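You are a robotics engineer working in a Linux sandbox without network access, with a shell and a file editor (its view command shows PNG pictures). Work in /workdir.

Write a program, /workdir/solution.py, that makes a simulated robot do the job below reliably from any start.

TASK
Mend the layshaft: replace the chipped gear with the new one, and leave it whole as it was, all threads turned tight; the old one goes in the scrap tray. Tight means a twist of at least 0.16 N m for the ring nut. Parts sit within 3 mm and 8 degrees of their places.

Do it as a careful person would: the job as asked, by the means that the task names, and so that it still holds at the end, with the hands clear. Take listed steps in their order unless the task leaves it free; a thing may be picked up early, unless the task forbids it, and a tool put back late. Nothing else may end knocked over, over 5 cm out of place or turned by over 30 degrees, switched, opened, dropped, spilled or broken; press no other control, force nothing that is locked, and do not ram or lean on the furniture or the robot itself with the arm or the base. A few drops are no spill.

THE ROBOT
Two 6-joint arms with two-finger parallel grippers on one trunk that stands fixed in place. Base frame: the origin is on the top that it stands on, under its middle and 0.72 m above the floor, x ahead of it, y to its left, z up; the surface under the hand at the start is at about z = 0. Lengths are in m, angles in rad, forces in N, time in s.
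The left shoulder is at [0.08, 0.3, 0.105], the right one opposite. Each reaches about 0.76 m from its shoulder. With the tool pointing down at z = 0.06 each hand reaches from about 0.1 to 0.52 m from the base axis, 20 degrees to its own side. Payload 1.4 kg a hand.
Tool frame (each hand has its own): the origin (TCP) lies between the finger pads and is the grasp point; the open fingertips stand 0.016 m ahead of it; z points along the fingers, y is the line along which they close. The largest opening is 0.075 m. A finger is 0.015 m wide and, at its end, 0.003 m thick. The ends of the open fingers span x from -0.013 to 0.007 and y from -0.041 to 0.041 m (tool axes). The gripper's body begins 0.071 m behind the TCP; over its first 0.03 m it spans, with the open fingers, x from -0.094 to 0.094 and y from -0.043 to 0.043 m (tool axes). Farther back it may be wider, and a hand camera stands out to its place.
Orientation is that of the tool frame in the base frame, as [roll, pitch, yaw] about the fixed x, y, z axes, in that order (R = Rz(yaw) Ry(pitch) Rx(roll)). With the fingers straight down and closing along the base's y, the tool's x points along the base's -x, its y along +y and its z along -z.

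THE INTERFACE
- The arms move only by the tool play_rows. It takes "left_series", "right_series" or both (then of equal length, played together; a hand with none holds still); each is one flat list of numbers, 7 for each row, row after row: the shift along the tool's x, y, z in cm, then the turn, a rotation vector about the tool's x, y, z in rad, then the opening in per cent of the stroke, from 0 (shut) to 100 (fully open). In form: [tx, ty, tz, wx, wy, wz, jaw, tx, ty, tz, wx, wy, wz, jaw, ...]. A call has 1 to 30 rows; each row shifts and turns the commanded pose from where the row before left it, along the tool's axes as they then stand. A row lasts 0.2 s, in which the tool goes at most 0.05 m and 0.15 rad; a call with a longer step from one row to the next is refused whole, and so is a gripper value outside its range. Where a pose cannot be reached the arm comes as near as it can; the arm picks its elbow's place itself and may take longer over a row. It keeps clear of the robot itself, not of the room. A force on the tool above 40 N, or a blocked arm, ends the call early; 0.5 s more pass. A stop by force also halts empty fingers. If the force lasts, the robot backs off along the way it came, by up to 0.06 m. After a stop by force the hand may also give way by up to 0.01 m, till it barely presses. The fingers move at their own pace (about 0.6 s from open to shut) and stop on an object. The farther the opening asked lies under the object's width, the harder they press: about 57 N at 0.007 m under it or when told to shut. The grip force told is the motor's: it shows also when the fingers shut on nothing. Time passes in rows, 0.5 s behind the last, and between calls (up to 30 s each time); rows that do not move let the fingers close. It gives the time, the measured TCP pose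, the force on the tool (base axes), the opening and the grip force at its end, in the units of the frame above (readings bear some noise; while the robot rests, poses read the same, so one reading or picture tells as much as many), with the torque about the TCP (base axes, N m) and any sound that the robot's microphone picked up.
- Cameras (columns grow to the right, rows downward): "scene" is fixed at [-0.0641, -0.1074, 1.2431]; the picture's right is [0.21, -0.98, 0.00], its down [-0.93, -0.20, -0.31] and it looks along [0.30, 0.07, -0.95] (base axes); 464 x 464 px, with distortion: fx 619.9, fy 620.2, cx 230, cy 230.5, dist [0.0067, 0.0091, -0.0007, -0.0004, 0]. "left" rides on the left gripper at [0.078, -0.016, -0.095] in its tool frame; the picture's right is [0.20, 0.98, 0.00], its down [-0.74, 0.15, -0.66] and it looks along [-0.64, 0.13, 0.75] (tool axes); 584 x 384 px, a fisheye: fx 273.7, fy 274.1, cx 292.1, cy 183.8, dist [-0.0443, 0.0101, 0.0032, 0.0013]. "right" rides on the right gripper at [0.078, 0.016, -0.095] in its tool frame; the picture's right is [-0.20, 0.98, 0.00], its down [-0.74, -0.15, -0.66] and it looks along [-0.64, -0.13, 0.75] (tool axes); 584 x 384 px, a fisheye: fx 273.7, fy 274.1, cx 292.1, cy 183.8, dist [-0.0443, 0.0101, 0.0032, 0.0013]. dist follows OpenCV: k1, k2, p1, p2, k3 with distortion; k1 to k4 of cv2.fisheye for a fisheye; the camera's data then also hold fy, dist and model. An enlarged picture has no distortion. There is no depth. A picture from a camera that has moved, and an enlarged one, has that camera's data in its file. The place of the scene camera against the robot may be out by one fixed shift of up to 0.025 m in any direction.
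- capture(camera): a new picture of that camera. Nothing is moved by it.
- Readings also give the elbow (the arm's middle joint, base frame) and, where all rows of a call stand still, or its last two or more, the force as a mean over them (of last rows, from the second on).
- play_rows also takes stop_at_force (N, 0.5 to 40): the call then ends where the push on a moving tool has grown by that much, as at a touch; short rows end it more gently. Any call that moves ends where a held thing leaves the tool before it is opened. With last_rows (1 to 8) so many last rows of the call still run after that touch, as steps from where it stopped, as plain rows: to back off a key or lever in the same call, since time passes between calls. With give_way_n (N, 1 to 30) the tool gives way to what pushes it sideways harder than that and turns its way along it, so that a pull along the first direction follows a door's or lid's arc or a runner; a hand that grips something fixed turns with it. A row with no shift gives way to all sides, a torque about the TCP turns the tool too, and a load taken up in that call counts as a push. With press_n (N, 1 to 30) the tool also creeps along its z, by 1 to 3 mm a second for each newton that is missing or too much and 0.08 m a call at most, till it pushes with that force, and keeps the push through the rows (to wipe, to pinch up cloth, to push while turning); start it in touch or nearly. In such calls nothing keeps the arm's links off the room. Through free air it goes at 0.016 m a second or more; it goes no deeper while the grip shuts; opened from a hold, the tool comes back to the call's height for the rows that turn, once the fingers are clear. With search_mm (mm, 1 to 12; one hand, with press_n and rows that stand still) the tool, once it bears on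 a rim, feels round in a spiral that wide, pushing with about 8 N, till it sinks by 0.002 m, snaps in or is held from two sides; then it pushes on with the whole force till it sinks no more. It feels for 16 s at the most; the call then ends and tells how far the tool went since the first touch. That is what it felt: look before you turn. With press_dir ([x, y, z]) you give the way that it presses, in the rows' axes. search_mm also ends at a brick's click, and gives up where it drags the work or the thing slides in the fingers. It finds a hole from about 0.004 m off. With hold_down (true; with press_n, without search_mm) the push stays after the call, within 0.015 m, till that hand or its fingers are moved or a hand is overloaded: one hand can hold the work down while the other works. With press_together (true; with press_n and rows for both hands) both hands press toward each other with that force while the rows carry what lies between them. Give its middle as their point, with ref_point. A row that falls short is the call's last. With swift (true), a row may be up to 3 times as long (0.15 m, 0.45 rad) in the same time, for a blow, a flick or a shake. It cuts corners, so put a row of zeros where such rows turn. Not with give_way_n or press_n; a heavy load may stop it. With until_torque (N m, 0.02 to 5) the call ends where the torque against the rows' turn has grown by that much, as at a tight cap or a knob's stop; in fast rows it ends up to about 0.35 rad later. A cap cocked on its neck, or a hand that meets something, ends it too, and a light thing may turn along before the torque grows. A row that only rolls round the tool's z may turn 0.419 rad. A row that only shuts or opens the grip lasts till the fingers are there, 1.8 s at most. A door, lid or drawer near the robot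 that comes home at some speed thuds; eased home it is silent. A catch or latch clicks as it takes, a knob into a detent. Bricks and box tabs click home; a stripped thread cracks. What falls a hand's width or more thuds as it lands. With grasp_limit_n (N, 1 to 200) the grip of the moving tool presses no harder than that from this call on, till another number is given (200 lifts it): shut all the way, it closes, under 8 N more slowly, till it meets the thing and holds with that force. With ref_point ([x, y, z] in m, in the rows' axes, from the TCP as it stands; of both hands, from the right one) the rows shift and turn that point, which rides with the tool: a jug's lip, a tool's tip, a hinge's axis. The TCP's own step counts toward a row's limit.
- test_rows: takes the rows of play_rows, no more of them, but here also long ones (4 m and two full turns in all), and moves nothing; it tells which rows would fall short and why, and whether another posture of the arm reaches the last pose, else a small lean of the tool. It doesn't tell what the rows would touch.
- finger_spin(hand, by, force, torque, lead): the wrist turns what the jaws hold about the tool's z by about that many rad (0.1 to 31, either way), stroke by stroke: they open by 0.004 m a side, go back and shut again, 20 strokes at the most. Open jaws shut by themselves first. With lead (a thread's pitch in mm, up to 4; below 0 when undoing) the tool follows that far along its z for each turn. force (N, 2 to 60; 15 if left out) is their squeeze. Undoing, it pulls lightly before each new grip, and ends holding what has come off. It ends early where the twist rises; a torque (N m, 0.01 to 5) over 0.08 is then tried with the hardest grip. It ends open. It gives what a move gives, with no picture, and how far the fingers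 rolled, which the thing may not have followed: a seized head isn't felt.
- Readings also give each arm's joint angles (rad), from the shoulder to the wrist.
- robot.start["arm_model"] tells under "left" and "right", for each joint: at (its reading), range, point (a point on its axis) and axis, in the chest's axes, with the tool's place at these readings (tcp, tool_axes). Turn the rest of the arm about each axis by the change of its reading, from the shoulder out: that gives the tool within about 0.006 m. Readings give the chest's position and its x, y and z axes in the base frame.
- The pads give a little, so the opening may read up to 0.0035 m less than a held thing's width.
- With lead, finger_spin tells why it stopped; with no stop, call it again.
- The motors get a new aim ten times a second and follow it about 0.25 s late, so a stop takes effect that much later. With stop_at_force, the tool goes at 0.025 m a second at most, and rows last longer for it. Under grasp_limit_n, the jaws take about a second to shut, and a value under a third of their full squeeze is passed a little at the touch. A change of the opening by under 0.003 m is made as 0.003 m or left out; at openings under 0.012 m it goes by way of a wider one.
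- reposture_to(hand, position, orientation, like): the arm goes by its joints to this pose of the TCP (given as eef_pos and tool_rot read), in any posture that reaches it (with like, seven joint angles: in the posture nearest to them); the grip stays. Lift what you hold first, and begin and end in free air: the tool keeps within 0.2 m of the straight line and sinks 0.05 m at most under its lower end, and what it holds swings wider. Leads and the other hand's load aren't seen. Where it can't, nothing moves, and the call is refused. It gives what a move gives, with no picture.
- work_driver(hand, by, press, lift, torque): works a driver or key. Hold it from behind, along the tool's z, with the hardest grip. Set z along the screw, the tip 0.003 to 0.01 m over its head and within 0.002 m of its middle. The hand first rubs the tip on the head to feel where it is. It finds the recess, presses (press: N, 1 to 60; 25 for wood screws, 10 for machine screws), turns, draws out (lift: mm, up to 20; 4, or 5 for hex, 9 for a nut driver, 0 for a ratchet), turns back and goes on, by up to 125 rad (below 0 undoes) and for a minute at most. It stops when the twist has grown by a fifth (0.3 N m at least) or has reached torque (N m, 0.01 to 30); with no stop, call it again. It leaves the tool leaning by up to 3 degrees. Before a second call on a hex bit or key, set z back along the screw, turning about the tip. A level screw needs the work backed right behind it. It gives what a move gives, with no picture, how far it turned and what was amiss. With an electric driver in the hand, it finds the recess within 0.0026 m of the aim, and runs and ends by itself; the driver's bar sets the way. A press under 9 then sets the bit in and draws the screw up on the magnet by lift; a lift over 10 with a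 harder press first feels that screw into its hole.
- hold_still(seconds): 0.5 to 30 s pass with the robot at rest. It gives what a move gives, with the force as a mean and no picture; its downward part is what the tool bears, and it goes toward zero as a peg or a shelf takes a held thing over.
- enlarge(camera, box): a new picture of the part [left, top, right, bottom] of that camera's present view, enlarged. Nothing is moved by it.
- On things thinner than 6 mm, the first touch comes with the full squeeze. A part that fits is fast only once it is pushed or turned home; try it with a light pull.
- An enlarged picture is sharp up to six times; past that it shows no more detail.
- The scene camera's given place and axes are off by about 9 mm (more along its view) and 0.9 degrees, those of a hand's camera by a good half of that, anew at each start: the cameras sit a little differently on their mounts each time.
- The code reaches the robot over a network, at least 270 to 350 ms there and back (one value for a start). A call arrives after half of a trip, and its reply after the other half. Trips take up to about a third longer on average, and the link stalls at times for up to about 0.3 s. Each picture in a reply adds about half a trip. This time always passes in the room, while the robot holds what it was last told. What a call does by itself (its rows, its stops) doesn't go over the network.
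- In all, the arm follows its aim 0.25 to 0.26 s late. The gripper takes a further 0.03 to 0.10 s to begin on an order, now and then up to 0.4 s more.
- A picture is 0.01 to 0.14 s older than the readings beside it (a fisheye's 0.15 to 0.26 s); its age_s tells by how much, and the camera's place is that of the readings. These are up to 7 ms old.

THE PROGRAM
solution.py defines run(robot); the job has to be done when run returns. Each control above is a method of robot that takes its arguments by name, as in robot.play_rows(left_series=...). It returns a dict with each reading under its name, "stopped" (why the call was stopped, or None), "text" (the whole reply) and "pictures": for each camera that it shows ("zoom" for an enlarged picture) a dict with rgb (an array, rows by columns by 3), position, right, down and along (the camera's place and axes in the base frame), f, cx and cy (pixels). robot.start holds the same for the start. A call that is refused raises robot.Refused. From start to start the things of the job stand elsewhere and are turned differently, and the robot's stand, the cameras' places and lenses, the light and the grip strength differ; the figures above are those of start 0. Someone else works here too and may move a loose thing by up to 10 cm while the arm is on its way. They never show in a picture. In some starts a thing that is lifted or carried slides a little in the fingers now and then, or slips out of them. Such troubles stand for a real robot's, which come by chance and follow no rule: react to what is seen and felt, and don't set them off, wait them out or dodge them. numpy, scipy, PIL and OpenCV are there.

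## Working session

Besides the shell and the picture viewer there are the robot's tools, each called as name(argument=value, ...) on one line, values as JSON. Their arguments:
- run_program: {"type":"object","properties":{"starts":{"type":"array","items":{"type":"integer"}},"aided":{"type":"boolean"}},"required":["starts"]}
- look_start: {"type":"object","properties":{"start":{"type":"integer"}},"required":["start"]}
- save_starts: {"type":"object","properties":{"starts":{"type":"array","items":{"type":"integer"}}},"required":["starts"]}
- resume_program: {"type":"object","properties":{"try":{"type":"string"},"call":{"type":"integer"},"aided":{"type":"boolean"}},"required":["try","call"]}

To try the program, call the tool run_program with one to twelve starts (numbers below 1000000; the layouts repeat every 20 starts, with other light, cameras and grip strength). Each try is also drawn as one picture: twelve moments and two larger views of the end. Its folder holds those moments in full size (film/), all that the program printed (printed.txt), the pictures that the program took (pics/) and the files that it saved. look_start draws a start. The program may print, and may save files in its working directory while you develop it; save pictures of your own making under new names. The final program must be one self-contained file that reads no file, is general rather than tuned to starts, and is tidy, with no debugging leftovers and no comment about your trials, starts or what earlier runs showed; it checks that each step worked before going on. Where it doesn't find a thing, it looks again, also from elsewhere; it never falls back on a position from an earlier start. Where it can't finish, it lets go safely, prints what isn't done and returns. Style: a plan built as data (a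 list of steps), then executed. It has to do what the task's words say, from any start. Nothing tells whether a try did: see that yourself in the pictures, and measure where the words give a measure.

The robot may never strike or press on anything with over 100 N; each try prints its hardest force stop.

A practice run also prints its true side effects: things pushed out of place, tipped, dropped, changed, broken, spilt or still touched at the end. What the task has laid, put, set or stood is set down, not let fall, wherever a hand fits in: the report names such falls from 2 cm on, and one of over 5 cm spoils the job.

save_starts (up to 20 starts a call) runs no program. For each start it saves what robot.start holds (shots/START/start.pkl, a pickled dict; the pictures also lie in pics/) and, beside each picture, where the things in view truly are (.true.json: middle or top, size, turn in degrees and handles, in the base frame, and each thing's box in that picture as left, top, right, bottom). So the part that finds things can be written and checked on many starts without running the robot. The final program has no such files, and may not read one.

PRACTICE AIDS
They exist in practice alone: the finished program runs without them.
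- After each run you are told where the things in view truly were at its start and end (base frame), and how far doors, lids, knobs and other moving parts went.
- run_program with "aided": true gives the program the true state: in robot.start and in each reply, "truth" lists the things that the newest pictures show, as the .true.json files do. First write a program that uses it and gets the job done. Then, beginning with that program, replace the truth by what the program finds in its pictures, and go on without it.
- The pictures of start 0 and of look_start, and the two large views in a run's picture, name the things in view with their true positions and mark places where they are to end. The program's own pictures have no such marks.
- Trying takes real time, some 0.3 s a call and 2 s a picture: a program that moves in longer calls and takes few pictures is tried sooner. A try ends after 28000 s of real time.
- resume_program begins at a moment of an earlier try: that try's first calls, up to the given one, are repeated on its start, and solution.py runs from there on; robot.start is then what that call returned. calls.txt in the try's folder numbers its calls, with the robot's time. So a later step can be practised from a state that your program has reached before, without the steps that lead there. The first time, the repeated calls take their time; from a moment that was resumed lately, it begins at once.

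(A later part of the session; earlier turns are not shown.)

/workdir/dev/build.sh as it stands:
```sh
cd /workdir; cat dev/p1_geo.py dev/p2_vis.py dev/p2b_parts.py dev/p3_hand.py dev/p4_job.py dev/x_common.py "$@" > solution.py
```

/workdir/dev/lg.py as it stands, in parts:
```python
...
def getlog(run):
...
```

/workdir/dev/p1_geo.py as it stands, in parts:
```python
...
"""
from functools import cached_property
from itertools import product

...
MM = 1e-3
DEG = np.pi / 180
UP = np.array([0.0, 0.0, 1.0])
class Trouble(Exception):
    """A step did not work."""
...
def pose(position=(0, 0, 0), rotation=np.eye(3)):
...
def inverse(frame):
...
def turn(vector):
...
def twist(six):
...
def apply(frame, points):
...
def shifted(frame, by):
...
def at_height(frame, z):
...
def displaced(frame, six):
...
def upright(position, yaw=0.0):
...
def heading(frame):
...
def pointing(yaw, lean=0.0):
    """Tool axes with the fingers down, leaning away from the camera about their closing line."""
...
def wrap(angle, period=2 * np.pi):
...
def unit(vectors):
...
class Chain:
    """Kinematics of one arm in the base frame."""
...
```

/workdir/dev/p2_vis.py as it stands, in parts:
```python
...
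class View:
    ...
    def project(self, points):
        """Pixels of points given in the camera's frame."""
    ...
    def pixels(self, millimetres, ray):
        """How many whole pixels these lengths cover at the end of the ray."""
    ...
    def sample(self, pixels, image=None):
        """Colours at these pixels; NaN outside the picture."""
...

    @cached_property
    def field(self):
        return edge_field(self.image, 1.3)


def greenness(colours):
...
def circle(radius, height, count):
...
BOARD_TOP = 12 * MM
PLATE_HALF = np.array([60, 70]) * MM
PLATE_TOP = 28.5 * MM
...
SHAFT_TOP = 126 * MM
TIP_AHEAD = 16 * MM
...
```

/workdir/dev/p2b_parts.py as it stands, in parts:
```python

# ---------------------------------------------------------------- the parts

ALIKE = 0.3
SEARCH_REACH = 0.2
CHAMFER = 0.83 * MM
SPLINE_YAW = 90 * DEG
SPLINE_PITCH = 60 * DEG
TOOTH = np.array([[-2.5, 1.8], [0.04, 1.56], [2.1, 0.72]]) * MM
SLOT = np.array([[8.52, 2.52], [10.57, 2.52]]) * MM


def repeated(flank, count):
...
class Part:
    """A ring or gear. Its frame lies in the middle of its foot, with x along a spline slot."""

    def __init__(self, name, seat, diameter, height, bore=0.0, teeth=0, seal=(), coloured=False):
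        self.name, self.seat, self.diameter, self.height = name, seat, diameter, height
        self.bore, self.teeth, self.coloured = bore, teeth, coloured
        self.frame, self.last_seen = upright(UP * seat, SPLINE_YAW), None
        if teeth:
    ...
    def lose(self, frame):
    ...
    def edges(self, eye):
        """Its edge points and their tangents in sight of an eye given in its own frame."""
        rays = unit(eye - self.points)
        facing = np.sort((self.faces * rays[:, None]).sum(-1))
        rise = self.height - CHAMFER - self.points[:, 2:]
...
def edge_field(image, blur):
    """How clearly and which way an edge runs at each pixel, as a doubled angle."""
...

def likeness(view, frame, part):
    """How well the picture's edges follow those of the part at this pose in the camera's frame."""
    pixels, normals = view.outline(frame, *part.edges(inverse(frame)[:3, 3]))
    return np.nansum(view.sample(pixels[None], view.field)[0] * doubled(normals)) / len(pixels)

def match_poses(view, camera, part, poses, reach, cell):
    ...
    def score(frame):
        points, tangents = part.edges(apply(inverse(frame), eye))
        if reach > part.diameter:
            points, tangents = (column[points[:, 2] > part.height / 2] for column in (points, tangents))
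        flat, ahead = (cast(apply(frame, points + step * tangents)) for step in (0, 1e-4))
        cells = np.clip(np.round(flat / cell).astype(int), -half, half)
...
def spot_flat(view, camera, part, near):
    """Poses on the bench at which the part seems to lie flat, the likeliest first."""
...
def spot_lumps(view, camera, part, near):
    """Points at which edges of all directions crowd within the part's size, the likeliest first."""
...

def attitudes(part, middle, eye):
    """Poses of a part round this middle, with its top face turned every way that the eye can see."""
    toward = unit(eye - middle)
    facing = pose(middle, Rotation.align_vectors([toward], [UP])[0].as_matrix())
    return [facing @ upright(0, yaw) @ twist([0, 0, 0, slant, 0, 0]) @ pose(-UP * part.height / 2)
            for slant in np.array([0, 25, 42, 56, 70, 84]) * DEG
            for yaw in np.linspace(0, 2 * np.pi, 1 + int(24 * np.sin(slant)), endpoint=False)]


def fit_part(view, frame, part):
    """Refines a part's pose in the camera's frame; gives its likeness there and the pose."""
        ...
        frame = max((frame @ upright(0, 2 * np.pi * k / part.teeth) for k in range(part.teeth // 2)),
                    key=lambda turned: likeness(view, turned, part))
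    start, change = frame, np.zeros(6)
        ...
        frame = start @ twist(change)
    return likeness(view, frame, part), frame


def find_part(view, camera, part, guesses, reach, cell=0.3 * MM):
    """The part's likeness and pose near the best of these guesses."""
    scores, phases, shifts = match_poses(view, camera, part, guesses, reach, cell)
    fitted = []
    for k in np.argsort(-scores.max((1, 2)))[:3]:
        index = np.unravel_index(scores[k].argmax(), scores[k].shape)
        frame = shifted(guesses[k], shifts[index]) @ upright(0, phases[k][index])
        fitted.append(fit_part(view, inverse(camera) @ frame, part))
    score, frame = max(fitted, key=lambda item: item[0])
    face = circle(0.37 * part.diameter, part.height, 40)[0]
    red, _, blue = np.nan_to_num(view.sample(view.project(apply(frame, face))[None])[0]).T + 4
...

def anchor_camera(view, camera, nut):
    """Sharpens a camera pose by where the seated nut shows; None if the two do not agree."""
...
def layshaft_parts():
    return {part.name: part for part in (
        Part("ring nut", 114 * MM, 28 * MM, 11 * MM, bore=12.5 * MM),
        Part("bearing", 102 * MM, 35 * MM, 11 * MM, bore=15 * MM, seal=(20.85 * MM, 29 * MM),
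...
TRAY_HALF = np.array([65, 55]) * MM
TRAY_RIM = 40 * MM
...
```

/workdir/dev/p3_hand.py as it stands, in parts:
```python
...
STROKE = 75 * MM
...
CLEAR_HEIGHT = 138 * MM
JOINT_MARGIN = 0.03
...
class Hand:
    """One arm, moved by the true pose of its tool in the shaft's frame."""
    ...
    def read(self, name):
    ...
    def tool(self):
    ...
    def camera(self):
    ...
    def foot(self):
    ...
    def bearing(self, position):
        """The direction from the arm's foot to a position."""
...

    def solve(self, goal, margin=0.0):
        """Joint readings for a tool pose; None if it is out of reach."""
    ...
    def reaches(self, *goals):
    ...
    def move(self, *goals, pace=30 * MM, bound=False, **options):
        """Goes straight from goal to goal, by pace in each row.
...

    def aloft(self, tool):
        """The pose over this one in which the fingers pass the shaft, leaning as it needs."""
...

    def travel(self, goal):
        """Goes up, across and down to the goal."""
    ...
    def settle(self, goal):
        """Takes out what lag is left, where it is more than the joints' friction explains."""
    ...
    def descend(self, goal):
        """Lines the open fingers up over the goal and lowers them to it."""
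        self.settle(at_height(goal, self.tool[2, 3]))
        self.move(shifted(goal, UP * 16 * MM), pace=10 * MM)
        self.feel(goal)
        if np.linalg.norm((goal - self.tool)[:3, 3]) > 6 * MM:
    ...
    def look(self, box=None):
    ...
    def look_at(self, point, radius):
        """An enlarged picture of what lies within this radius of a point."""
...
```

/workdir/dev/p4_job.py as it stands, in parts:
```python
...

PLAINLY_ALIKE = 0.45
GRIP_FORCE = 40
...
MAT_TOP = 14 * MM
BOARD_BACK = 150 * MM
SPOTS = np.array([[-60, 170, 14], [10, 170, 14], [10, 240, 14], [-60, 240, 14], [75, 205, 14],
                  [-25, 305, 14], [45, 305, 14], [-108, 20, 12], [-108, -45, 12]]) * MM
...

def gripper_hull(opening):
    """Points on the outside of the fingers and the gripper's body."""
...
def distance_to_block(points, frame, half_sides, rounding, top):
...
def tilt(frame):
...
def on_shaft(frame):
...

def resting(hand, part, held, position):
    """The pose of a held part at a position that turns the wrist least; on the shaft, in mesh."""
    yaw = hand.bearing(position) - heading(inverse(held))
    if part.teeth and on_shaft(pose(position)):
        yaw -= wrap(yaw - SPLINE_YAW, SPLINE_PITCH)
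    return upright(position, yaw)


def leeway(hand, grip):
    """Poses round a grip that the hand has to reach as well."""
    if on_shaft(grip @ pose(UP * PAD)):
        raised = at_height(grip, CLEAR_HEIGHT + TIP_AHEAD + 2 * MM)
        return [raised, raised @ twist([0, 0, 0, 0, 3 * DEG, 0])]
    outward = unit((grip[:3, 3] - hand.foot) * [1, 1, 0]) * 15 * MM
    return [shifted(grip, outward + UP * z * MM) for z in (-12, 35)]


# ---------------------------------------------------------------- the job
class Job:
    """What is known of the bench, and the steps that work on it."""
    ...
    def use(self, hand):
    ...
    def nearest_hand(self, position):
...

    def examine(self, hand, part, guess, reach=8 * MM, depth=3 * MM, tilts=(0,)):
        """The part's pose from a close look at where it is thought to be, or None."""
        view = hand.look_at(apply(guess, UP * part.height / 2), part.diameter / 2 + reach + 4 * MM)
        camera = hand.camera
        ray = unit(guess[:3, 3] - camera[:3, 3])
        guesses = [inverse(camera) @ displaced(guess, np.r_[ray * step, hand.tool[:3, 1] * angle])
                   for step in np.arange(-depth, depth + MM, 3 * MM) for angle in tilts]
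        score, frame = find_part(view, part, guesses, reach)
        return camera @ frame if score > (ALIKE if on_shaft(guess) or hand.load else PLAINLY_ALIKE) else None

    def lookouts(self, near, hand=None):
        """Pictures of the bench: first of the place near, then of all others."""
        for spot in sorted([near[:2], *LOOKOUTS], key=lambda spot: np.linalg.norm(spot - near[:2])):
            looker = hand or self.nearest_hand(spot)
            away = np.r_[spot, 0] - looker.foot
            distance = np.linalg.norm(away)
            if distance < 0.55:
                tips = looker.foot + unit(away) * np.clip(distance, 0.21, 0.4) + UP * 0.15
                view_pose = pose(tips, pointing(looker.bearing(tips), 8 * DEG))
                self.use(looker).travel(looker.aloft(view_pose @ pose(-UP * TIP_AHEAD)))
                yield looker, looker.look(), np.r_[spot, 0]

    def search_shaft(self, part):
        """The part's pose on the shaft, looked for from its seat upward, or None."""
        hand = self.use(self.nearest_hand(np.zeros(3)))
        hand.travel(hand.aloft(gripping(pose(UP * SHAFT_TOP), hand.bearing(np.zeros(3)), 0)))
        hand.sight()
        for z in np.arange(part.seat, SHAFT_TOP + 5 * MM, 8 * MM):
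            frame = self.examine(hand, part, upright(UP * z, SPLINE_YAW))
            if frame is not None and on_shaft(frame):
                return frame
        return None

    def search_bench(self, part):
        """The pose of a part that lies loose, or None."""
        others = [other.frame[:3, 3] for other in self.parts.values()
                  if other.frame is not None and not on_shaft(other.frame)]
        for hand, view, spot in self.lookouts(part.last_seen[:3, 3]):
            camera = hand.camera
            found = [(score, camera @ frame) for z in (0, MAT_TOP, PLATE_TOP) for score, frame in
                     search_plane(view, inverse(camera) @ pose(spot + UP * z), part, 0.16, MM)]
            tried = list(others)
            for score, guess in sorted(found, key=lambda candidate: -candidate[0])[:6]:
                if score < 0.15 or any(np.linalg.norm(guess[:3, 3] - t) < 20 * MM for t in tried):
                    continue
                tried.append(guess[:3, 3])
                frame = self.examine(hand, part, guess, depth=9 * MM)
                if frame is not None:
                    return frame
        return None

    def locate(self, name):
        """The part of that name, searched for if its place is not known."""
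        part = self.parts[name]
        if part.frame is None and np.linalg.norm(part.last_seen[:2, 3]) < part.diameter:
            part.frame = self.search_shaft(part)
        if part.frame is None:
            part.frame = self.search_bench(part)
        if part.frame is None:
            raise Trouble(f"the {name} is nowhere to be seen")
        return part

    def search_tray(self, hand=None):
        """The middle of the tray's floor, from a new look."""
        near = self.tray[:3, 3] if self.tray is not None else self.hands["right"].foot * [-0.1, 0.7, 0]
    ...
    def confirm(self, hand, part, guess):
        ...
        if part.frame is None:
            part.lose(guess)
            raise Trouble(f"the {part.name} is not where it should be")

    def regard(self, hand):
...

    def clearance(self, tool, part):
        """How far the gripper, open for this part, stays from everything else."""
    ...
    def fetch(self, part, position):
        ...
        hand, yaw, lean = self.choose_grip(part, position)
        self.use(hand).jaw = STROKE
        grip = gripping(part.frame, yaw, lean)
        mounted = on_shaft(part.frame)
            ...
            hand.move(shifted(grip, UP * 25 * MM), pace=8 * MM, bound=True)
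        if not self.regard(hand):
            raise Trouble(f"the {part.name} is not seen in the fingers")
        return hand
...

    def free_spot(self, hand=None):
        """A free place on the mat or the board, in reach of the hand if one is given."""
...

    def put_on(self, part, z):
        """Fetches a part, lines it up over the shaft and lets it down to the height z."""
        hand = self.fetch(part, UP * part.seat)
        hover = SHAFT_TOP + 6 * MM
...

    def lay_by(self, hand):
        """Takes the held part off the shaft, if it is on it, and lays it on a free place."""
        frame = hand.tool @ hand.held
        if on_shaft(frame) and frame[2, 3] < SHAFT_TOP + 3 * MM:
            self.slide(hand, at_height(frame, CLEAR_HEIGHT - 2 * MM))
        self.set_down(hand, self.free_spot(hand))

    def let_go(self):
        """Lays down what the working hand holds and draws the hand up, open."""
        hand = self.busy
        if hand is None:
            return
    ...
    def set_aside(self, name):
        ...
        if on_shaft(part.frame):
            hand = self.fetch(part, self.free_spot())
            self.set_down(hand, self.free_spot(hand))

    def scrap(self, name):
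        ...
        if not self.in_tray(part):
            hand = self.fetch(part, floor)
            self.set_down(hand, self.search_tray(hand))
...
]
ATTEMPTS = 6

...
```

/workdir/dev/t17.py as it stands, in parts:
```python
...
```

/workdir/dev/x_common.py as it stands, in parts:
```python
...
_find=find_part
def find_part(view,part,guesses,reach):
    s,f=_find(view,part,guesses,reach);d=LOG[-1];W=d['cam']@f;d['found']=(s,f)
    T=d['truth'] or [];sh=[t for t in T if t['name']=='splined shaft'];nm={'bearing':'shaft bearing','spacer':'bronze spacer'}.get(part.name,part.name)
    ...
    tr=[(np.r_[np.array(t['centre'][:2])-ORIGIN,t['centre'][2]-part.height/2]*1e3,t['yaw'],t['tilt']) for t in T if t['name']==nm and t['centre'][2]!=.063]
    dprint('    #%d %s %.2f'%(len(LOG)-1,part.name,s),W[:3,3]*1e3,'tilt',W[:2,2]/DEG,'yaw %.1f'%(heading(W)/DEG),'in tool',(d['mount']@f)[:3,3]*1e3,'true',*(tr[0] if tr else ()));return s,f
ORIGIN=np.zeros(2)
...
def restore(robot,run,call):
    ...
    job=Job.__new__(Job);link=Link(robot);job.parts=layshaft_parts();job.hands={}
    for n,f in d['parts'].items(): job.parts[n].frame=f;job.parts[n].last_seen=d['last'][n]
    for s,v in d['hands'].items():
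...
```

```bash
cd /workdir; python3 - <<'E'
def sub(path,pairs):
    s=open(path).read()
    for a,b in pairs:
        assert s.count(a)==1,(path,a,s.count(a))
        s=s.replace(a,b)
    open(path,'w').write(s)
def between(path,a,b,new):
    s=open(path).read();i=s.index(a);j=s.index(b,i);open(path,'w').write(s[:i]+new+s[j:])
open('/workdir/dev/ed.py','w').write('''def sub(path,pairs):
    s=open(path).read()
    for a,b in pairs:
        assert s.count(a)==1,(path,a,s.count(a))
        s=s.replace(a,b)
    open(path,'w').write(s)
def between(path,a,b,new):
    s=open(path).read();i=s.index(a);j=s.index(b,i);open(path,'w').write(s[:i]+new+s[j:])
P1,P2,P2B,P3,P4,XC=('/workdir/dev/'+n+'.py' for n in('p1_geo','p2_vis','p2b_parts','p3_hand','p4_job','x_common'))
''')
exec(open('/workdir/dev/ed.py').read())
sub(P1,[("from functools import cached_property\n","")])
sub(P2,[('''
    @cached_property
    def field(self):
        return edge_field(self.image, 1.3)
''','')])
sub(P2B,[('''        rays = unit(eye - self.points)
''','''        if eye[2] < 0:
            points, tangents = self.edges(eye * [1, 1, -1] + UP * self.height)
            return points * [1, 1, -1] + UP * self.height, tangents
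        rays = unit(eye - self.points)
'''),
("def likeness(view, frame, part):","def likeness(view, field, frame, part):"),
("view.sample(pixels[None], view.field)","view.sample(pixels[None], field)"),
("def fit_part(view, frame, part):","def fit_part(view, field, frame, part):"),
("likeness(view, turned, part)","likeness(view, field, turned, part)"),
("return likeness(view, frame, part), frame","return likeness(view, field, frame, part), frame"),
("    fitted = []\n","    field = edge_field(view.image, view.pixels(0.22, guesses[0][:3, 3] - camera[:3, 3]))\n    fitted = []\n"),
("fit_part(view, inverse(camera) @ frame, part)","fit_part(view, field, inverse(camera) @ frame, part)"),
("ALIKE = 0.3\n","ALIKE = 0.33\n"),
('''        if reach > part.diameter:
            points, tangents = (column[points[:, 2] > part.height / 2] for column in (points, tangents))
''','''        if reach == SEARCH_REACH:
            top = points[:, 2] > part.height / 2
            points, tangents = points[top], tangents[top]
'''),
])
between(P2B,"def attitudes","def fit_part",'''def attitudes(part, middle, eye):
    """The poses of a part round this middle in which the eye sees one of its faces."""
    poses = [upright(middle, yaw) @ twist([0, 0, 0, slant, 0, 0]) @ pose(-UP * part.height / 2)
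             for slant in np.arange(0, 91, 15) * DEG
             for yaw in np.linspace(0, 2 * np.pi, 1 + int(24 * np.sin(slant)), endpoint=False)]
    return [frame for frame in poses if abs(frame[:3, 2] @ unit(eye - middle)) > 0.38]


''')
sub(P3,[('''    def solve(self, goal, margin=0.0):''','''    def facing(self, position):
        """The yaw for work at a position: outward, or aside where the camera would meet the arm."""
        distance = np.linalg.norm((position - self.foot)[:2])
        return self.bearing(position) - self.sign * np.arccos(min(1.0, distance / 0.235))

    def solve(self, goal, margin=0.0):'''),
('''        self.settle(at_height(goal, self.tool[2, 3]))
        self.move(shifted(goal, UP * 16 * MM), pace=10 * MM)
''','''        self.settle(self.aloft(at_height(goal, self.tool[2, 3]), 0))
        self.move(self.aloft(shifted(goal, UP * 16 * MM), 0), pace=10 * MM)
''')])
between(P3,"    def aloft(","    def travel",'''    def aloft(self, tool, height=CLEAR_HEIGHT):
        """This pose with the fingertips at least so high, leaning as the wrist needs."""
        tips = tool @ pose(UP * TIP_AHEAD)
        tips[2, 3] = max(tips[2, 3], height)
        for margin, extra in product((JOINT_MARGIN, 0), np.arange(0, 61, 2) * DEG):
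            raised = tips @ twist([0, 0, 0, 0, -extra, 0]) @ pose(-UP * TIP_AHEAD)
            if self.solve(raised, margin) is not None:
                return raised
        raise Trouble(f"the {self.side} hand cannot be raised there")

''')
E
python3 - <<'E'
exec(open('/workdir/dev/lg.py').read())
import warnings;warnings.simplefilter('ignore')
R=pickle.load(open('/tmp/R.pkl','rb'));P=layshaft_parts();C={};LL={}
for x in R:
    if not x[3] or x[1]%3: continue
    if x[0] not in LL: LL={x[0]:getlog(x[0])}
    d=LL[x[0]][x[1]];v=d['v'];part=P[x[2]];f=d['found'][1]
    c=np.nan_to_num(v.sample(v.project(apply(f,circle(.37*part.diameter,part.height,40)[0]))[None])[0])
    r,g,b=c.T+4
    C.setdefault(x[2],[]).append((np.median((r-b)/(r+b)),np.median((r-g)/(r+g)),np.median((g-b)/(g+b)),np.median(c)))
for n in C: print(n,len(C[n]),*np.percentile(C[n],[0,10,50,90,100],axis=0).T)
E
```

```text
ring nut 24 [-0.16 -0.09 -0.03 -0.01  0.01] [-0.09 -0.04 -0.02 -0.01  0.  ] [-0.07 -0.05 -0.02  0.    0.02] [ 8.39 10.37 14.64 32.84 67.02]
bearing 43 [0.45 0.52 0.59 0.65 0.67] [0.42 0.45 0.51 0.55 0.56] [0.04 0.08 0.11 0.16 0.18] [ 4.66 10.24 26.04 45.29 57.9 ]
small gear 46 [-0.1  -0.07 -0.    0.04  0.05] [-0.07 -0.05 -0.01  0.01  0.02] [-0.04 -0.02  0.    0.03  0.05] [ 9.06 24.47 50.24 76.08 89.09]
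spacer 42 [0.58 0.61 0.65 0.71 0.78] [0.12 0.13 0.16 0.19 0.19] [0.48 0.5  0.54 0.62 0.69] [21.86 31.06 61.99 76.59 94.22]
chipped gear 15 [0.27 0.31 0.37 0.4  0.43] [0.18 0.2  0.22 0.24 0.25] [0.11 0.11 0.16 0.19 0.19] [20.61 29.55 42.   64.14 68.46]
new gear 27 [-0.06 -0.04  0.01  0.04  0.05] [-0.04 -0.03 -0.    0.01  0.01] [-0.02 -0.01  0.01  0.04  0.04] [ 54.35  65.1   95.62 142.4  152.5 ]
```

```bash
cd /workdir; python3 - <<'E'
exec(open('/workdir/dev/ed.py').read())
sub(P2B,[("SLOT = np.array([[8.52, 2.52], [10.57, 2.52]]) * MM\n",'''SLOT = np.array([[8.52, 2.52], [10.57, 2.52]]) * MM
HUES = {"steel": (0, 0), "red": (0.5, 0.11), "bronze": (0.16, 0.54), "rust": (0.22, 0.16)}
'''),
("def __init__(self, name, seat, diameter, height, bore=0.0, teeth=0, seal=(), coloured=False):","def __init__(self, name, hue, seat, diameter, height, bore=0.0, teeth=0, seal=()):"),
("self.bore, self.teeth, self.coloured = bore, teeth, coloured","self.hue, self.bore, self.teeth = hue, bore, teeth"),
])
between(P2B,"    face = circle(0.37","def anchor_camera",'''    return score * has_hue(view, frame, part), camera @ frame


''')
sub(P2B,[("def find_part(",'''def has_hue(view, frame, part):
    """Tells whether the face of a part at this pose in the camera's frame has its colour."""
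    face = circle(0.37 * part.diameter, part.height * (inverse(frame)[2, 3] > 0), 40)[0]
    colours = np.nan_to_num(view.sample(view.project(apply(frame, face))[None])[0]) + 4
    hue = np.median((colours[:, :2] - colours[:, 1:]) / (colours[:, :2] + colours[:, 1:]), 0)
    distances = {name: np.linalg.norm(hue - typical) for name, typical in HUES.items()}
    return distances[part.hue] < min(distances.values()) + 0.12


def find_part(''')])
between(P2B,'        Part("ring nut"',"\n\n# ------",'''        Part("ring nut", "steel", 114 * MM, 28 * MM, 11 * MM, bore=12.5 * MM),
        Part("bearing", "red", 102 * MM, 35 * MM, 11 * MM, bore=15 * MM, seal=(20.85 * MM, 29 * MM)),
        Part("small gear", "steel", 90 * MM, 43 * MM, 12 * MM, teeth=20),
        Part("spacer", "bronze", 80 * MM, 30 * MM, 10 * MM, bore=20.65 * MM),
        Part("chipped gear", "rust", 68 * MM, 51 * MM, 12 * MM, teeth=24),
        Part("new gear", "steel", 68 * MM, 51 * MM, 12 * MM, teeth=24))}
''')

between(P4,"PLAINLY_ALIKE","def gripper_hull",'''PLAINLY_ALIKE = 0.42
GRIP_FORCE = 40
HARDEST_GRIP = 200
PAD = 13 * MM
WAIST = 6 * MM
ASKEW = 12 * DEG
MAT_TOP = 14 * MM
BOARD_BACK = 150 * MM
MAT_SPOTS = ((10, 170), (10, 240), (-60, 170), (75, 205), (-25, 305), (45, 305), (-60, 240))
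BOARD_SPOTS = product((10, 80, -60), (-140, -210, -280, -350))
SPOTS = ([np.r_[np.multiply(spot, MM), MAT_TOP] for spot in MAT_SPOTS]
         + [np.r_[np.multiply(spot, MM), BOARD_TOP] for spot in BOARD_SPOTS])
LOOKOUTS = np.array(list(product((60, -70), range(-340, 341, 136)))) * MM
LEANS = np.arange(0, 33, 2) * DEG
THREAD_START = 121.5 * MM
THREAD_PITCH = 1.25 * MM
SWING = np.linspace(-60, 60, 19) * DEG
TIGHT = 0.22


def gripping(frame, yaw, lean):
    """The tool's pose for holding a part by its rim, the fingertips just over its foot."""
    rotation = pointing(yaw, lean)
    rise = (TIP_AHEAD - PAD) * (np.cos(lean) - 1) + 6 * MM * np.sin(lean)
    return pose(apply(frame, UP * WAIST) + UP * rise - rotation @ (UP * PAD), rotation)


''')
between(P4,"def resting(","def leeway",'''def resting(hand, part, held, position):
    """The pose of a held part at a position that suits the wrist; on the shaft, in mesh.

    A part that is held askew is brought as near to level as the hand can lean.
    """
    tool = inverse(held)
    ahead, _, down = turn(-UP * heading(tool)) @ tool[:3, 2]
    lean = np.arctan2(ahead, -down)
    slant = 0.0 if on_shaft(pose(position)) else lean - np.clip(lean, -24 * DEG, 36 * DEG)
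    yaw = hand.facing(position) - heading(tool)
    if part.teeth and on_shaft(pose(position)):
        yaw -= wrap(yaw - SPLINE_YAW, SPLINE_PITCH)
    tipped = turn(UP * (yaw + heading(tool))) @ turn([0, slant, 0]) @ turn(-UP * heading(tool))
    return pose(position + UP * abs(np.sin(slant)) * part.diameter / 2, tipped)


''')
between(P4,"    def examine(","    def search_shaft",'''    def examine(self, hand, part, guess, reach=8 * MM, depth=3 * MM, tilts=(0,)):
        """The part's pose from a close look at where it is thought to be, or None."""
        view = hand.look_at(apply(guess, UP * part.height / 2), part.diameter / 2 + reach + 4 * MM)
        camera = hand.camera
        ray = unit(guess[:3, 3] - camera[:3, 3])
        guesses = [displaced(guess, np.r_[ray * step, hand.tool[:3, 1] * angle])
                   for step in np.arange(-depth, depth + MM, 3 * MM) for angle in tilts]
        score, frame = find_part(view, camera, part, guesses, reach)
        least = ALIKE if on_shaft(guess) or hand.load else PLAINLY_ALIKE
        return frame if score > least else None

    def examine_lump(self, hand, part, middle):
        """The pose of the part, lying any way round near this point, or None."""
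        view = hand.look_at(middle, part.diameter / 2 + 24 * MM)
        guesses = attitudes(part, middle, hand.camera[:3, 3])
        _, rough = find_part(view, hand.camera, part, guesses, 18 * MM, part.diameter / 55)
        return self.examine(hand, part, rough, 4 * MM, 15 * MM)

    def lookouts(self, near, hand=None):
        """Pictures of the bench: first of the place near, then of all others."""
        for spot in sorted([near[:2], *LOOKOUTS], key=lambda spot: np.linalg.norm(spot - near[:2])):
            looker = hand or self.nearest_hand(spot)
            away = np.r_[spot, 0] - looker.foot
            distance = np.linalg.norm(away)
            if distance < 0.55:
                tips = looker.foot + unit(away) * np.clip(distance - 0.04, 0.16, 0.38) + UP * 0.14
                view_pose = pose(tips, pointing(looker.facing(tips), 4 * DEG))
                self.use(looker).travel(looker.aloft(view_pose @ pose(-UP * TIP_AHEAD)))
                yield looker, looker.look(), np.r_[spot, 0]

''')
between(P4,"    def search_bench","    def search_tray",'''    def search_bench(self, part):
        """The pose of a part that lies loose, or None."""
        for hand, view, spot in self.lookouts(part.last_seen[:3, 3]):
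            def plausible(point):
                sight = np.linspace(point, hand.camera[:3, 3], 60)
                misled = sum(np.linalg.norm(point - miss) < 15 * MM for miss in part.misses)
                return (point[0] < BOARD_BACK + 30 * MM and abs(point[1]) < 0.45 and misled < 3 and all(
                    distance_to_block(sight, *block).min() > 0 for block in self.round_things(part)))

            flat = [guess for guess in spot_flat(view, hand.camera, part, spot) if plausible(guess[:3, 3])]
            lumps = list(filter(plausible, spot_lumps(view, hand.camera, part, spot)))
            for frame in chain((self.examine(hand, part, guess, depth=9 * MM) for guess in flat[:3]),
                               (self.examine_lump(hand, part, middle) for middle in lumps[:3])):
                if frame is not None and plausible(frame[:3, 3]):
                    return frame
        return None

    def locate(self, name):
        """The part of that name, searched for if its place is not known, and laid flat if need be."""
        part = self.parts[name]
        if part.frame is None and np.linalg.norm(part.last_seen[:2, 3]) < part.diameter:
            part.frame = self.search_shaft(part)
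        if part.frame is None:
            part.frame = self.search_bench(part)
        if part.frame is None:
            raise Trouble(f"the {name} is nowhere to be seen")
        if tilt(part.frame) > ASKEW and not on_shaft(part.frame):
            self.lay_by(self.fetch(part, self.free_spots(part)))
        return part

''')
sub(P4,[('''            part.lose(guess)
            raise Trouble(f"the {part.name} is not where''','''            part.lose(guess)
            part.misses.append(guess[:3, 3])
            raise Trouble(f"the {part.name} is not where''')])
sub(P2B,[("self.frame, self.last_seen = upright(UP * seat, SPLINE_YAW), None","self.frame, self.last_seen, self.misses = upright(UP * seat, SPLINE_YAW), None, []")])
sub(P1,[("from itertools import product","from itertools import chain, product")])
between(P4,"    def clearance(","        self.use(hand).jaw = STROKE\n        grip",'''    def round_things(self, part):
        """The shaft with its stack and the loose parts other than this one, as blocks."""
        return [(np.eye(4), 0, 29 * MM, SHAFT_TOP)] + [
            (pose(other.frame[:3, 3] * [1, 1, 0]), 0, other.diameter / 2, other.frame[2, 3] + other.height)
            for other in self.parts.values()
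            if other is not part and other.frame is not None and not on_shaft(other.frame)]

    def obstacles(self, part):
        """All that stands on the board but this part, as blocks."""
        tray = [] if self.tray is None else [(self.tray, TRAY_HALF, 0, TRAY_RIM)]
        cleats = [(np.eye(4), half_sides, 0, CLEAT_TOP) for half_sides in CLEATS]
        return [(np.eye(4), PLATE_HALF, 0, PLATE_TOP), *cleats, *tray, *self.round_things(part)]

    def clearance(self, tool, part):
        """How far the gripper, open for this part, stays from all that is not right under it."""
        points = apply(tool, gripper_hull(part.diameter + 14 * MM))
        under = apply(tool, [UP * PAD]) * [1, 1, 0]
        to_leaflet = (BOARD_BACK + points[:, 2] / 2 - points[:, 0]).min()
        return min([to_leaflet] + [distance_to_block(points, *block).min() for block in self.obstacles(part)
                                   if distance_to_block(under, *block)[0] > 0])

    def free_spots(self, part):
        """The places on the mat, then on the board, that have room for the part."""
        blocks = self.obstacles(part) + [(pose(spot * [1, 1, 0]), 0, 25 * MM, 1) for spot in self.blocked]
        return [spot for spot in SPOTS
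                if all(distance_to_block(spot[None], *block)[0] > 42 * MM for block in blocks)]

    def can_lay(self, hand, part, held, position):
        """Tells whether the hand can bring a part that it holds so to this position."""
        grip = resting(hand, part, held, position) @ inverse(held)
        return hand.reaches(grip, *leeway(hand, grip)) and self.clearance(grip, part) > 5 * MM

    def choose_grip(self, part, positions):
        """The hand, yaw and lean that best take the part from its place to one of the positions."""
        options, place = [], part.frame[:3, 3]
        for hand, lean, roll in product(self.hands.values(), LEANS, np.arange(-100, 101, 10) * DEG):
            yaw = hand.bearing(place) + roll
            start = gripping(part.frame, yaw, lean)
            clearance = self.clearance(start, part)
            if clearance > 0 and abs(start[:3, 1] @ part.frame[:3, 2]) < 0.1:
                held = inverse(start) @ part.frame
                end = resting(hand, part, held, positions[0]) @ inverse(held)
                stretch = max(np.linalg.norm((tool[:3, 3] - hand.foot)[:2]) for tool in (start, end))
                cost = (lean + 0.1 * abs(roll) + 0.4 * abs(wrap(heading(end) - hand.facing(end[:3, 3])))
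                        + 40 * max(0, 15 * MM - clearance) + 10 * max(0, stretch - 0.43)
                        + 2 * DEG * (hand is not self.busy))
                options.append((cost, hand, yaw, lean, start, held))
        for _, hand, yaw, lean, start, held in sorted(options, key=lambda option: option[0]):
            if hand.reaches(start, *leeway(hand, start)) and any(
                    self.can_lay(hand, part, held, position) for position in positions):
                return hand, yaw, lean
        raise Trouble(f"no hand reaches both the {part.name} and its place")

    def fetch(self, part, positions):
        """Takes a part from wherever it is, in a grip fit for one of the positions; gives the hand."""
        hand, yaw, lean = self.choose_grip(part, positions)
''')
between(P4,"    def free_spot(self, hand=None)","    def put_on","")
between(P4,"    def lay_by(","    def let_go",'''    def lay_by(self, hand):
        """Takes the held part off the shaft, if it is on it, and lays it on a free place."""
        part, frame = hand.load, hand.tool @ hand.held
        if on_shaft(frame) and frame[2, 3] < SHAFT_TOP + 3 * MM:
            self.slide(hand, at_height(frame, CLEAR_HEIGHT - 2 * MM))
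        for spot in self.free_spots(part):
            if self.can_lay(hand, part, hand.held, spot):
                return self.set_down(hand, spot)
        raise Trouble(f"there is no free place for the {part.name}")

''')
sub(P4,[("hand = self.fetch(part, UP * part.seat)","hand = self.fetch(part, [UP * part.seat])"),
("        self.regard(hand)\n        self.set_down(hand, self.free_spot(hand))","        self.regard(hand)\n        self.lay_by(hand)"),
('''            hand = self.fetch(part, self.free_spot())
            self.set_down(hand, self.free_spot(hand))''','''            self.lay_by(self.fetch(part, self.free_spots(part)))'''),
("hand = self.fetch(part, floor)","hand = self.fetch(part, [floor])"),
("BOARD_BACK = 150 * MM\n","BOARD_BACK = 158 * MM\nCLEATS = np.array([[72, 20], [20, 82]]) * MM\nCLEAT_TOP = 20 * MM\n"),
("ATTEMPTS = 6","ATTEMPTS = 8")])
sub(XC,[("def find_part(view,part,guesses,reach):\n    s,f=_find(view,part,guesses,reach);d=LOG[-1];W=d['cam']@f;d['found']=(s,f)","def find_part(view,camera,part,guesses,*a):\n    s,W=_find(view,camera,part,guesses,*a);d=LOG[-1];f=inverse(camera)@W;d['found']=(s,f)"),
("*(tr[0] if tr else ()));return s,f","*(tr[0] if tr else ()));return s,W"),
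("job.parts[n].last_seen=d['last'][n]","job.parts[n].last_seen=d['last'][n]"),
])
E
grep -n "chain" dev/p*.py | grep -v "self.chain\|h.chain" ; cat shots/0/pics/*scene.true.json | python3 -c "
import json,sys
t=json.load(sys.stdin);t=t if isinstance(t,list) else t.get('things',t)
for q in t:
    if q['name'] in('leaflet','gearbox board','polish pot','mudguard','old engine'): print({k:v for k,v in q.items() if k!='box'})"
```

```text
dev/p1_geo.py:6:from itertools import chain, product
dev/p4_job.py:168:            for frame in chain((self.examine(hand, part, guess, depth=9 * MM) for guess in flat[:3]),
{'name': 'gearbox board', 'centre': [0.325, 0.05, 0.01], 'size': [0.8, 0.29, 0.019], 'yaw': -90.0, 'tilt': 0, 'foot_top_z': [0.0, 0.019]}
{'name': 'mudguard', 'centre': [0.503, -0.598, 0.069], 'size': [0.232, 0.242, 0.137], 'yaw': -90.0, 'tilt': 0, 'foot_top_z': [0.0, 0.138]}
{'name': 'leaflet', 'centre': [0.617, 0.019, 0.133], 'size': [0.42, 0.193, 0.265], 'yaw': -81.0, 'tilt': 0, 'foot_top_z': [0.0, 0.265]}
{'name': 'old engine', 'centre': [0.336, -0.706, 0.132], 'size': [0.566, 0.553, 0.263], 'yaw': -90.0, 'tilt': 0, 'foot_top_z': [0.0, 0.264]}
{'name': 'polish pot', 'centre': [0.656, -0.645, 0.015], 'size': [0.042, 0.063, 0.03], 'yaw': -90.0, 'tilt': 0, 'foot_top_z': [0.0, 0.03]}
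```

```bash
cd /workdir; python3 - <<'E'
exec(open('/workdir/dev/ed.py').read())
sub(P1,[("from itertools import chain, product","from itertools import product")])
between(P4,"    def search_bench","    def locate",'''    def plausible(self, part, point, eye):
        """Tells whether something seen at this point can be the part, not a thing already known."""
        sight = np.linspace(point, eye, 60)
        misled = sum(np.linalg.norm(point - miss) < 15 * MM for miss in part.misses)
        return (point[0] < BOARD_BACK + 40 * MM and abs(point[1]) < 0.45 and misled < 3 and
                all(distance_to_block(sight, *block).min() > 0 for block in self.round_things(part)))

    def candidates(self, hand, view, part, near):
        """Close looks at the likeliest places in a picture of the bench."""
        camera, eye = hand.camera, hand.camera[:3, 3]
        flat = spot_flat(view, camera, part, near)
        for guess in [guess for guess in flat if self.plausible(part, guess[:3, 3], eye)][:3]:
            yield self.examine(hand, part, guess, depth=9 * MM)
        lumps = spot_lumps(view, camera, part, near)
        for middle in [middle for middle in lumps if self.plausible(part, middle, eye)][:3]:
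            yield self.examine_lump(hand, part, middle)

    def search_bench(self, part):
        """The pose of a part that lies loose, or None."""
        for hand, view, spot in self.lookouts(part.last_seen[:3, 3]):
            for frame in self.candidates(hand, view, part, spot):
                if frame is not None and self.plausible(part, frame[:3, 3], hand.camera[:3, 3]):
                    return frame
        return None

''')
sub(P4,[("BOARD_BACK = 158 * MM","BOARD_BACK = 150 * MM"),
("to_leaflet = (BOARD_BACK + points[:, 2] / 2 - points[:, 0]).min()","to_leaflet = (max(BOARD_BACK, under[0, 0] + 10 * MM) + points[:, 2] / 2 - points[:, 0]).min()"),
("(-140, -210, -280, -350)","(-140, -210, -280)"),
("range(-340, 341, 136)","range(-280, 281, 140)")])
E
cat > dev/t21.py <<'E'
exec(open('/workdir/dev/lg.py').read());exec(open('/workdir/dev/p3_hand.py').read());exec(open('/workdir/dev/p4_job.py').read())
def job_of(run):
    st=pickle.load(open(f'/workdir/runs/{run}/state.pkl','rb'));d=pickle.loads(st[max(st)]);job=Job.__new__(Job);job.hands={}
    for s,v in d['hands'].items():
        h=Hand.__new__(Hand);h.__dict__.update(v);h.chain=Chain.__new__(Chain);h.chain.__dict__.update(v['chain']);h.fix=np.zeros(6);h.load=None;job.hands[s]=h
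    job.parts=layshaft_parts();job.parts['new gear'].frame=None;job.tray=d['rest']['tray'];job.blocked=[];job.busy=None
    return job
if __name__=='__main__':
  for run in sys.argv[1:]:
    job=job_of(run);print(run,[ (h.foot[:2]*1e3).round() for h in job.hands.values()])
    for spot in LOOKOUTS:
        h=job.nearest_hand(spot);away=np.r_[spot,0]-h.foot;d=np.linalg.norm(away);tips=h.foot+unit(away)*np.clip(d-.04,.16,.38)+UP*.14
        vp=pose(tips,pointing(h.facing(tips),4*DEG))
        try: a=h.aloft(vp@pose(-UP*TIP_AHEAD));print('%.0f'%(180-tilt(a)/DEG),end=' ')
        except Trouble: print('X',end=' ')
    print()
    part=job.parts['ring nut']
    for x in(135,70,0,-70,-130):
        row=''
        for y in range(350,-351,-100):
            part.frame=pose([x*MM,y*MM,.012])
            if min(distance_to_block(part.frame[None,:3,3],*b)[0] for b in job.obstacles(part))<.014: row+='     .     ';continue
            try: h,yaw,lean=job.choose_grip(part,[UP*part.seat]);row+=' %s%4.0f %3.0f  '%(h.side[0],wrap(yaw-h.bearing(part.frame[:3,3]))/DEG,lean/DEG)
            except Trouble: row+='    XXX    '
        print('%5d'%x,row)
E
time python3 dev/t21.py 020_start1 017_start13
```

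```text
020_start1 [array([-268.,  350.]), array([-231., -253.])]
4 4 4 4 4 4 4 4 4 4 
  135  l   0  18   l  10  20   l  20  20   r -60  22   r -10  22   r -10  20   r   0  18   r  10  20  
   70  l   0  16   l   0  16   l   0  16       .          .      r   0   6   r   0   6   r   0   6  
    0  l   0  16   l   0  16   l   0  16       .          .      r -20   6   r -20   6   r   0   6  
  -70  l  10  16   l   0  16   r   0   6       .          .          .      r -80   6   r   0   6  
 -130  l  40  16   l  30  16   r   0   6   r   0   6   r   0   6       .      r  80   6   r -30   6  
017_start13 [array([-212.,  254.]), array([-206., -352.])]Traceback (most recent call last):
  File "/workdir/dev/t21.py", line 14, in <module>
    try: a=h.aloft(vp@pose(-UP*TIP_AHEAD));print('%.0f'%(180-tilt(a)/DEG),end=' ')
           ~~~~~~~^^^^^^^^^^^^^^^^^^^^^^^^
  File "<string>", line 160, in aloft
  File "<string>", line 97, in solve
AttributeError: 'Hand' object has no attribute 'doubt'. Did you mean: 'mount'?

real	0m21.952s
user	0m21.692s
sys	0m0.260s
```

```bash
cd /workdir; sed -i 's/h.fix=np.zeros(6);h.load=None/h.fix=np.zeros(6);h.load=None;h.doubt=0./' dev/t21.py; python3 dev/t21.py 017_start13 020_start10 & python3 dev/t21.py 017_start8 020_start19 > /tmp/o2; wait; cat /tmp/o2
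```

```text
017_start13 [array([-212.,  254.]), array([-206., -352.])]
4 4 4 4 4 32 4 4 4 4 
  135  l -10  20   l   0  18   l  10  20   l  10  22   r -20  22   r -30  18   r -10  20   r   0  18  
   70  l   0   6   l   0   6   l   0   6       .          .      r   0  12       .          .     
    0  l   0   6   l   0   6   l   0   6       .          .      r   0  12       .          .     
  -70  l  10   6   l  30   6   l  10   6       .          .      l   0   6   r -30  12   r -40  12  
 -130  l  40   6   l  60   6   l  40   6   l   0   6   l   0   6   l   0   6   r -40  12   r -60  12  
020_start10 [array([-241.,  250.]), array([-256., -346.])]
4 4 4 4 4 4 4 4 4 4 
  135  l -10  20   l   0  18   l  10  20   l  10  22   l  60  22   r -20  20   r -10  20   r   0  18  
   70  l   0   6   l   0   6   l   0   6       .          .      r   0  16   r   0  16   r   0  16  
    0  l   0   6   l   0   6   l   0   6       .          .      r   0  16   r   0  16   r   0  16  
  -70  l   0   6   l  20   6   l   0   6       .          .      l   0   6   r   0  16   r -20  16  
 -130  l  40   6   l  50   6   l  40   6   l   0   6   l   0   6   l   0   6   r -40  16   r -50  16  
017_start8 [array([-210.,  352.]), array([-201., -245.])]
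4 4 4 4 4 4 4 4 4 4 
  135  l   0  18   l  10  20   l  30  18   r -60  22   r -10  22   r -10  20   r   0  18   r  10  20  
   70  l   0  14   l   0  14   l   0  14       .          .      r   0   4       .          .     
    0  l   0  14   l   0  14   r -10   4       .          .      r   0   4       .          .     
  -70  l  40  14   l  20  14   r   0   4       .          .      r -30   4   r -40  18   r  50   4  
 -130  l  60  14   l  40  14   r   0   4   r   0   4   r   0   4   r -50   4   r -70   4   r -50   4  
020_start19 [array([-277.,  304.]), array([-247., -299.])]
4 4 6 6 4 4 4 4 4 6 
  135  l   0  20   l   0  20   l  20  18   l  10  22   r -10  22   r -20  18   r   0  20   r   0  20  
   70  l   0  14   l   0  14   l   0  14       .          .      r   0  10       .          .     
    0  l   0  14   l   0  14   l   0  14       .          .      r   0  10       .          .     
  -70  l   0  14   l   0  14   l   0  14       .          .      r   0  10   r -20  10   r  30  10  
 -130  l  40  14   l  30  14   l   0  14   r   0  10   r   0  10   r -10  10   r -50  10   r -50  10  
```

```bash
cd /workdir; sed -i 's/np.clip(distance - 0.04, 0.16, 0.38)/np.clip(distance - 0.04, 0.18, 0.38)/' dev/p4_job.py
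cat > dev/x9.py <<'E'
def run(robot):
    global PLAN
    PLAN=PLAN[:3]
    resume(robot,'020_start9',152,2)
E
sh dev/build.sh dev/x9.py; python3 -c "import ast;ast.parse(open('solution.py').read())"
```

```text
(no output)
```

resume_program(try="020_start9", call=152, aided=true)

```text
start 9: the program ran to its end; ended at 563 s after 190 calls; force stops 0; side effects: none; picture: runs/021_start9/film.png
truly, at the start (base frame, m): large gear middle [0.32, 0.05, 0.052], turned -90.0 degrees; new gear middle [0.396, -0.124, 0.018], turned -29.0 degrees; small gear middle [0.32, 0.05, 0.096], turned -90.0 degrees; bronze spacer middle [0.32, 0.05, 0.063], turned -90.0 degrees; shaft bearing middle [0.32, 0.05, 0.108], turned -90.0 degrees; ring nut middle [0.32, 0.05, 0.119], turned -90.0 degrees; chipped gear middle [0.32, 0.05, 0.074], turned -90.0 degrees; scrap tray top [0.34, -0.24, 0.016], turned -90.0 degrees; scrap tray middle [0.34, -0.24, 0.026], turned -90.0 degrees; gearbox board middle [0.325, 0.05, 0.01], turned -90.0 degrees; splined shaft middle [0.32, 0.05, 0.069], turned -90.0 degrees; mudguard middle [0.503, -0.598, 0.069], turned -90.0 degrees; leaflet middle [0.601, 0.037, 0.133], turned -88.0 degrees; old engine middle [0.336, -0.706, 0.132], turned -90.0 degrees; polish pot middle [0.656, -0.645, 0.015], turned -90.0 degrees
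truly, at the end (base frame, m): large gear middle [0.32, 0.05, 0.052], turned -90.0 degrees; new gear middle [0.396, -0.124, 0.018], turned -29.0 degrees; small gear middle [0.32, 0.05, 0.096], turned -90.0 degrees; bronze spacer middle [0.32, 0.05, 0.063], turned -90.0 degrees; bronze spacer middle [0.32, 0.05, 0.085], turned -90.0 degrees; shaft bearing middle [0.32, 0.05, 0.108], turned -90.0 degrees; ring nut middle [0.333, 0.221, 0.02], turned 107.0 degrees; chipped gear middle [0.32, 0.05, 0.074], turned -90.0 degrees; scrap tray top [0.34, -0.24, 0.016], turned -90.0 degrees; scrap tray middle [0.34, -0.24, 0.026], turned -90.0 degrees; gearbox board middle [0.325, 0.05, 0.01], turned -90.0 degrees; splined shaft middle [0.32, 0.05, 0.069], turned -90.0 degrees; mudguard middle [0.503, -0.598, 0.069], turned -90.0 degrees; leaflet middle [0.601, 0.037, 0.133], turned -88.0 degrees; old engine middle [0.336, -0.706, 0.132], turned -90.0 degrees; polish pot middle [0.656, -0.645, 0.015], turned -90.0 degrees
202 unscrew ring nut : the ring nut is not where it should be
225 unscrew ring nut : the ring nut is not where it should be
307 unscrew ring nut : the ring nut is not where it should be
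335 unscrew ring nut : the ring nut is not where it should be
```

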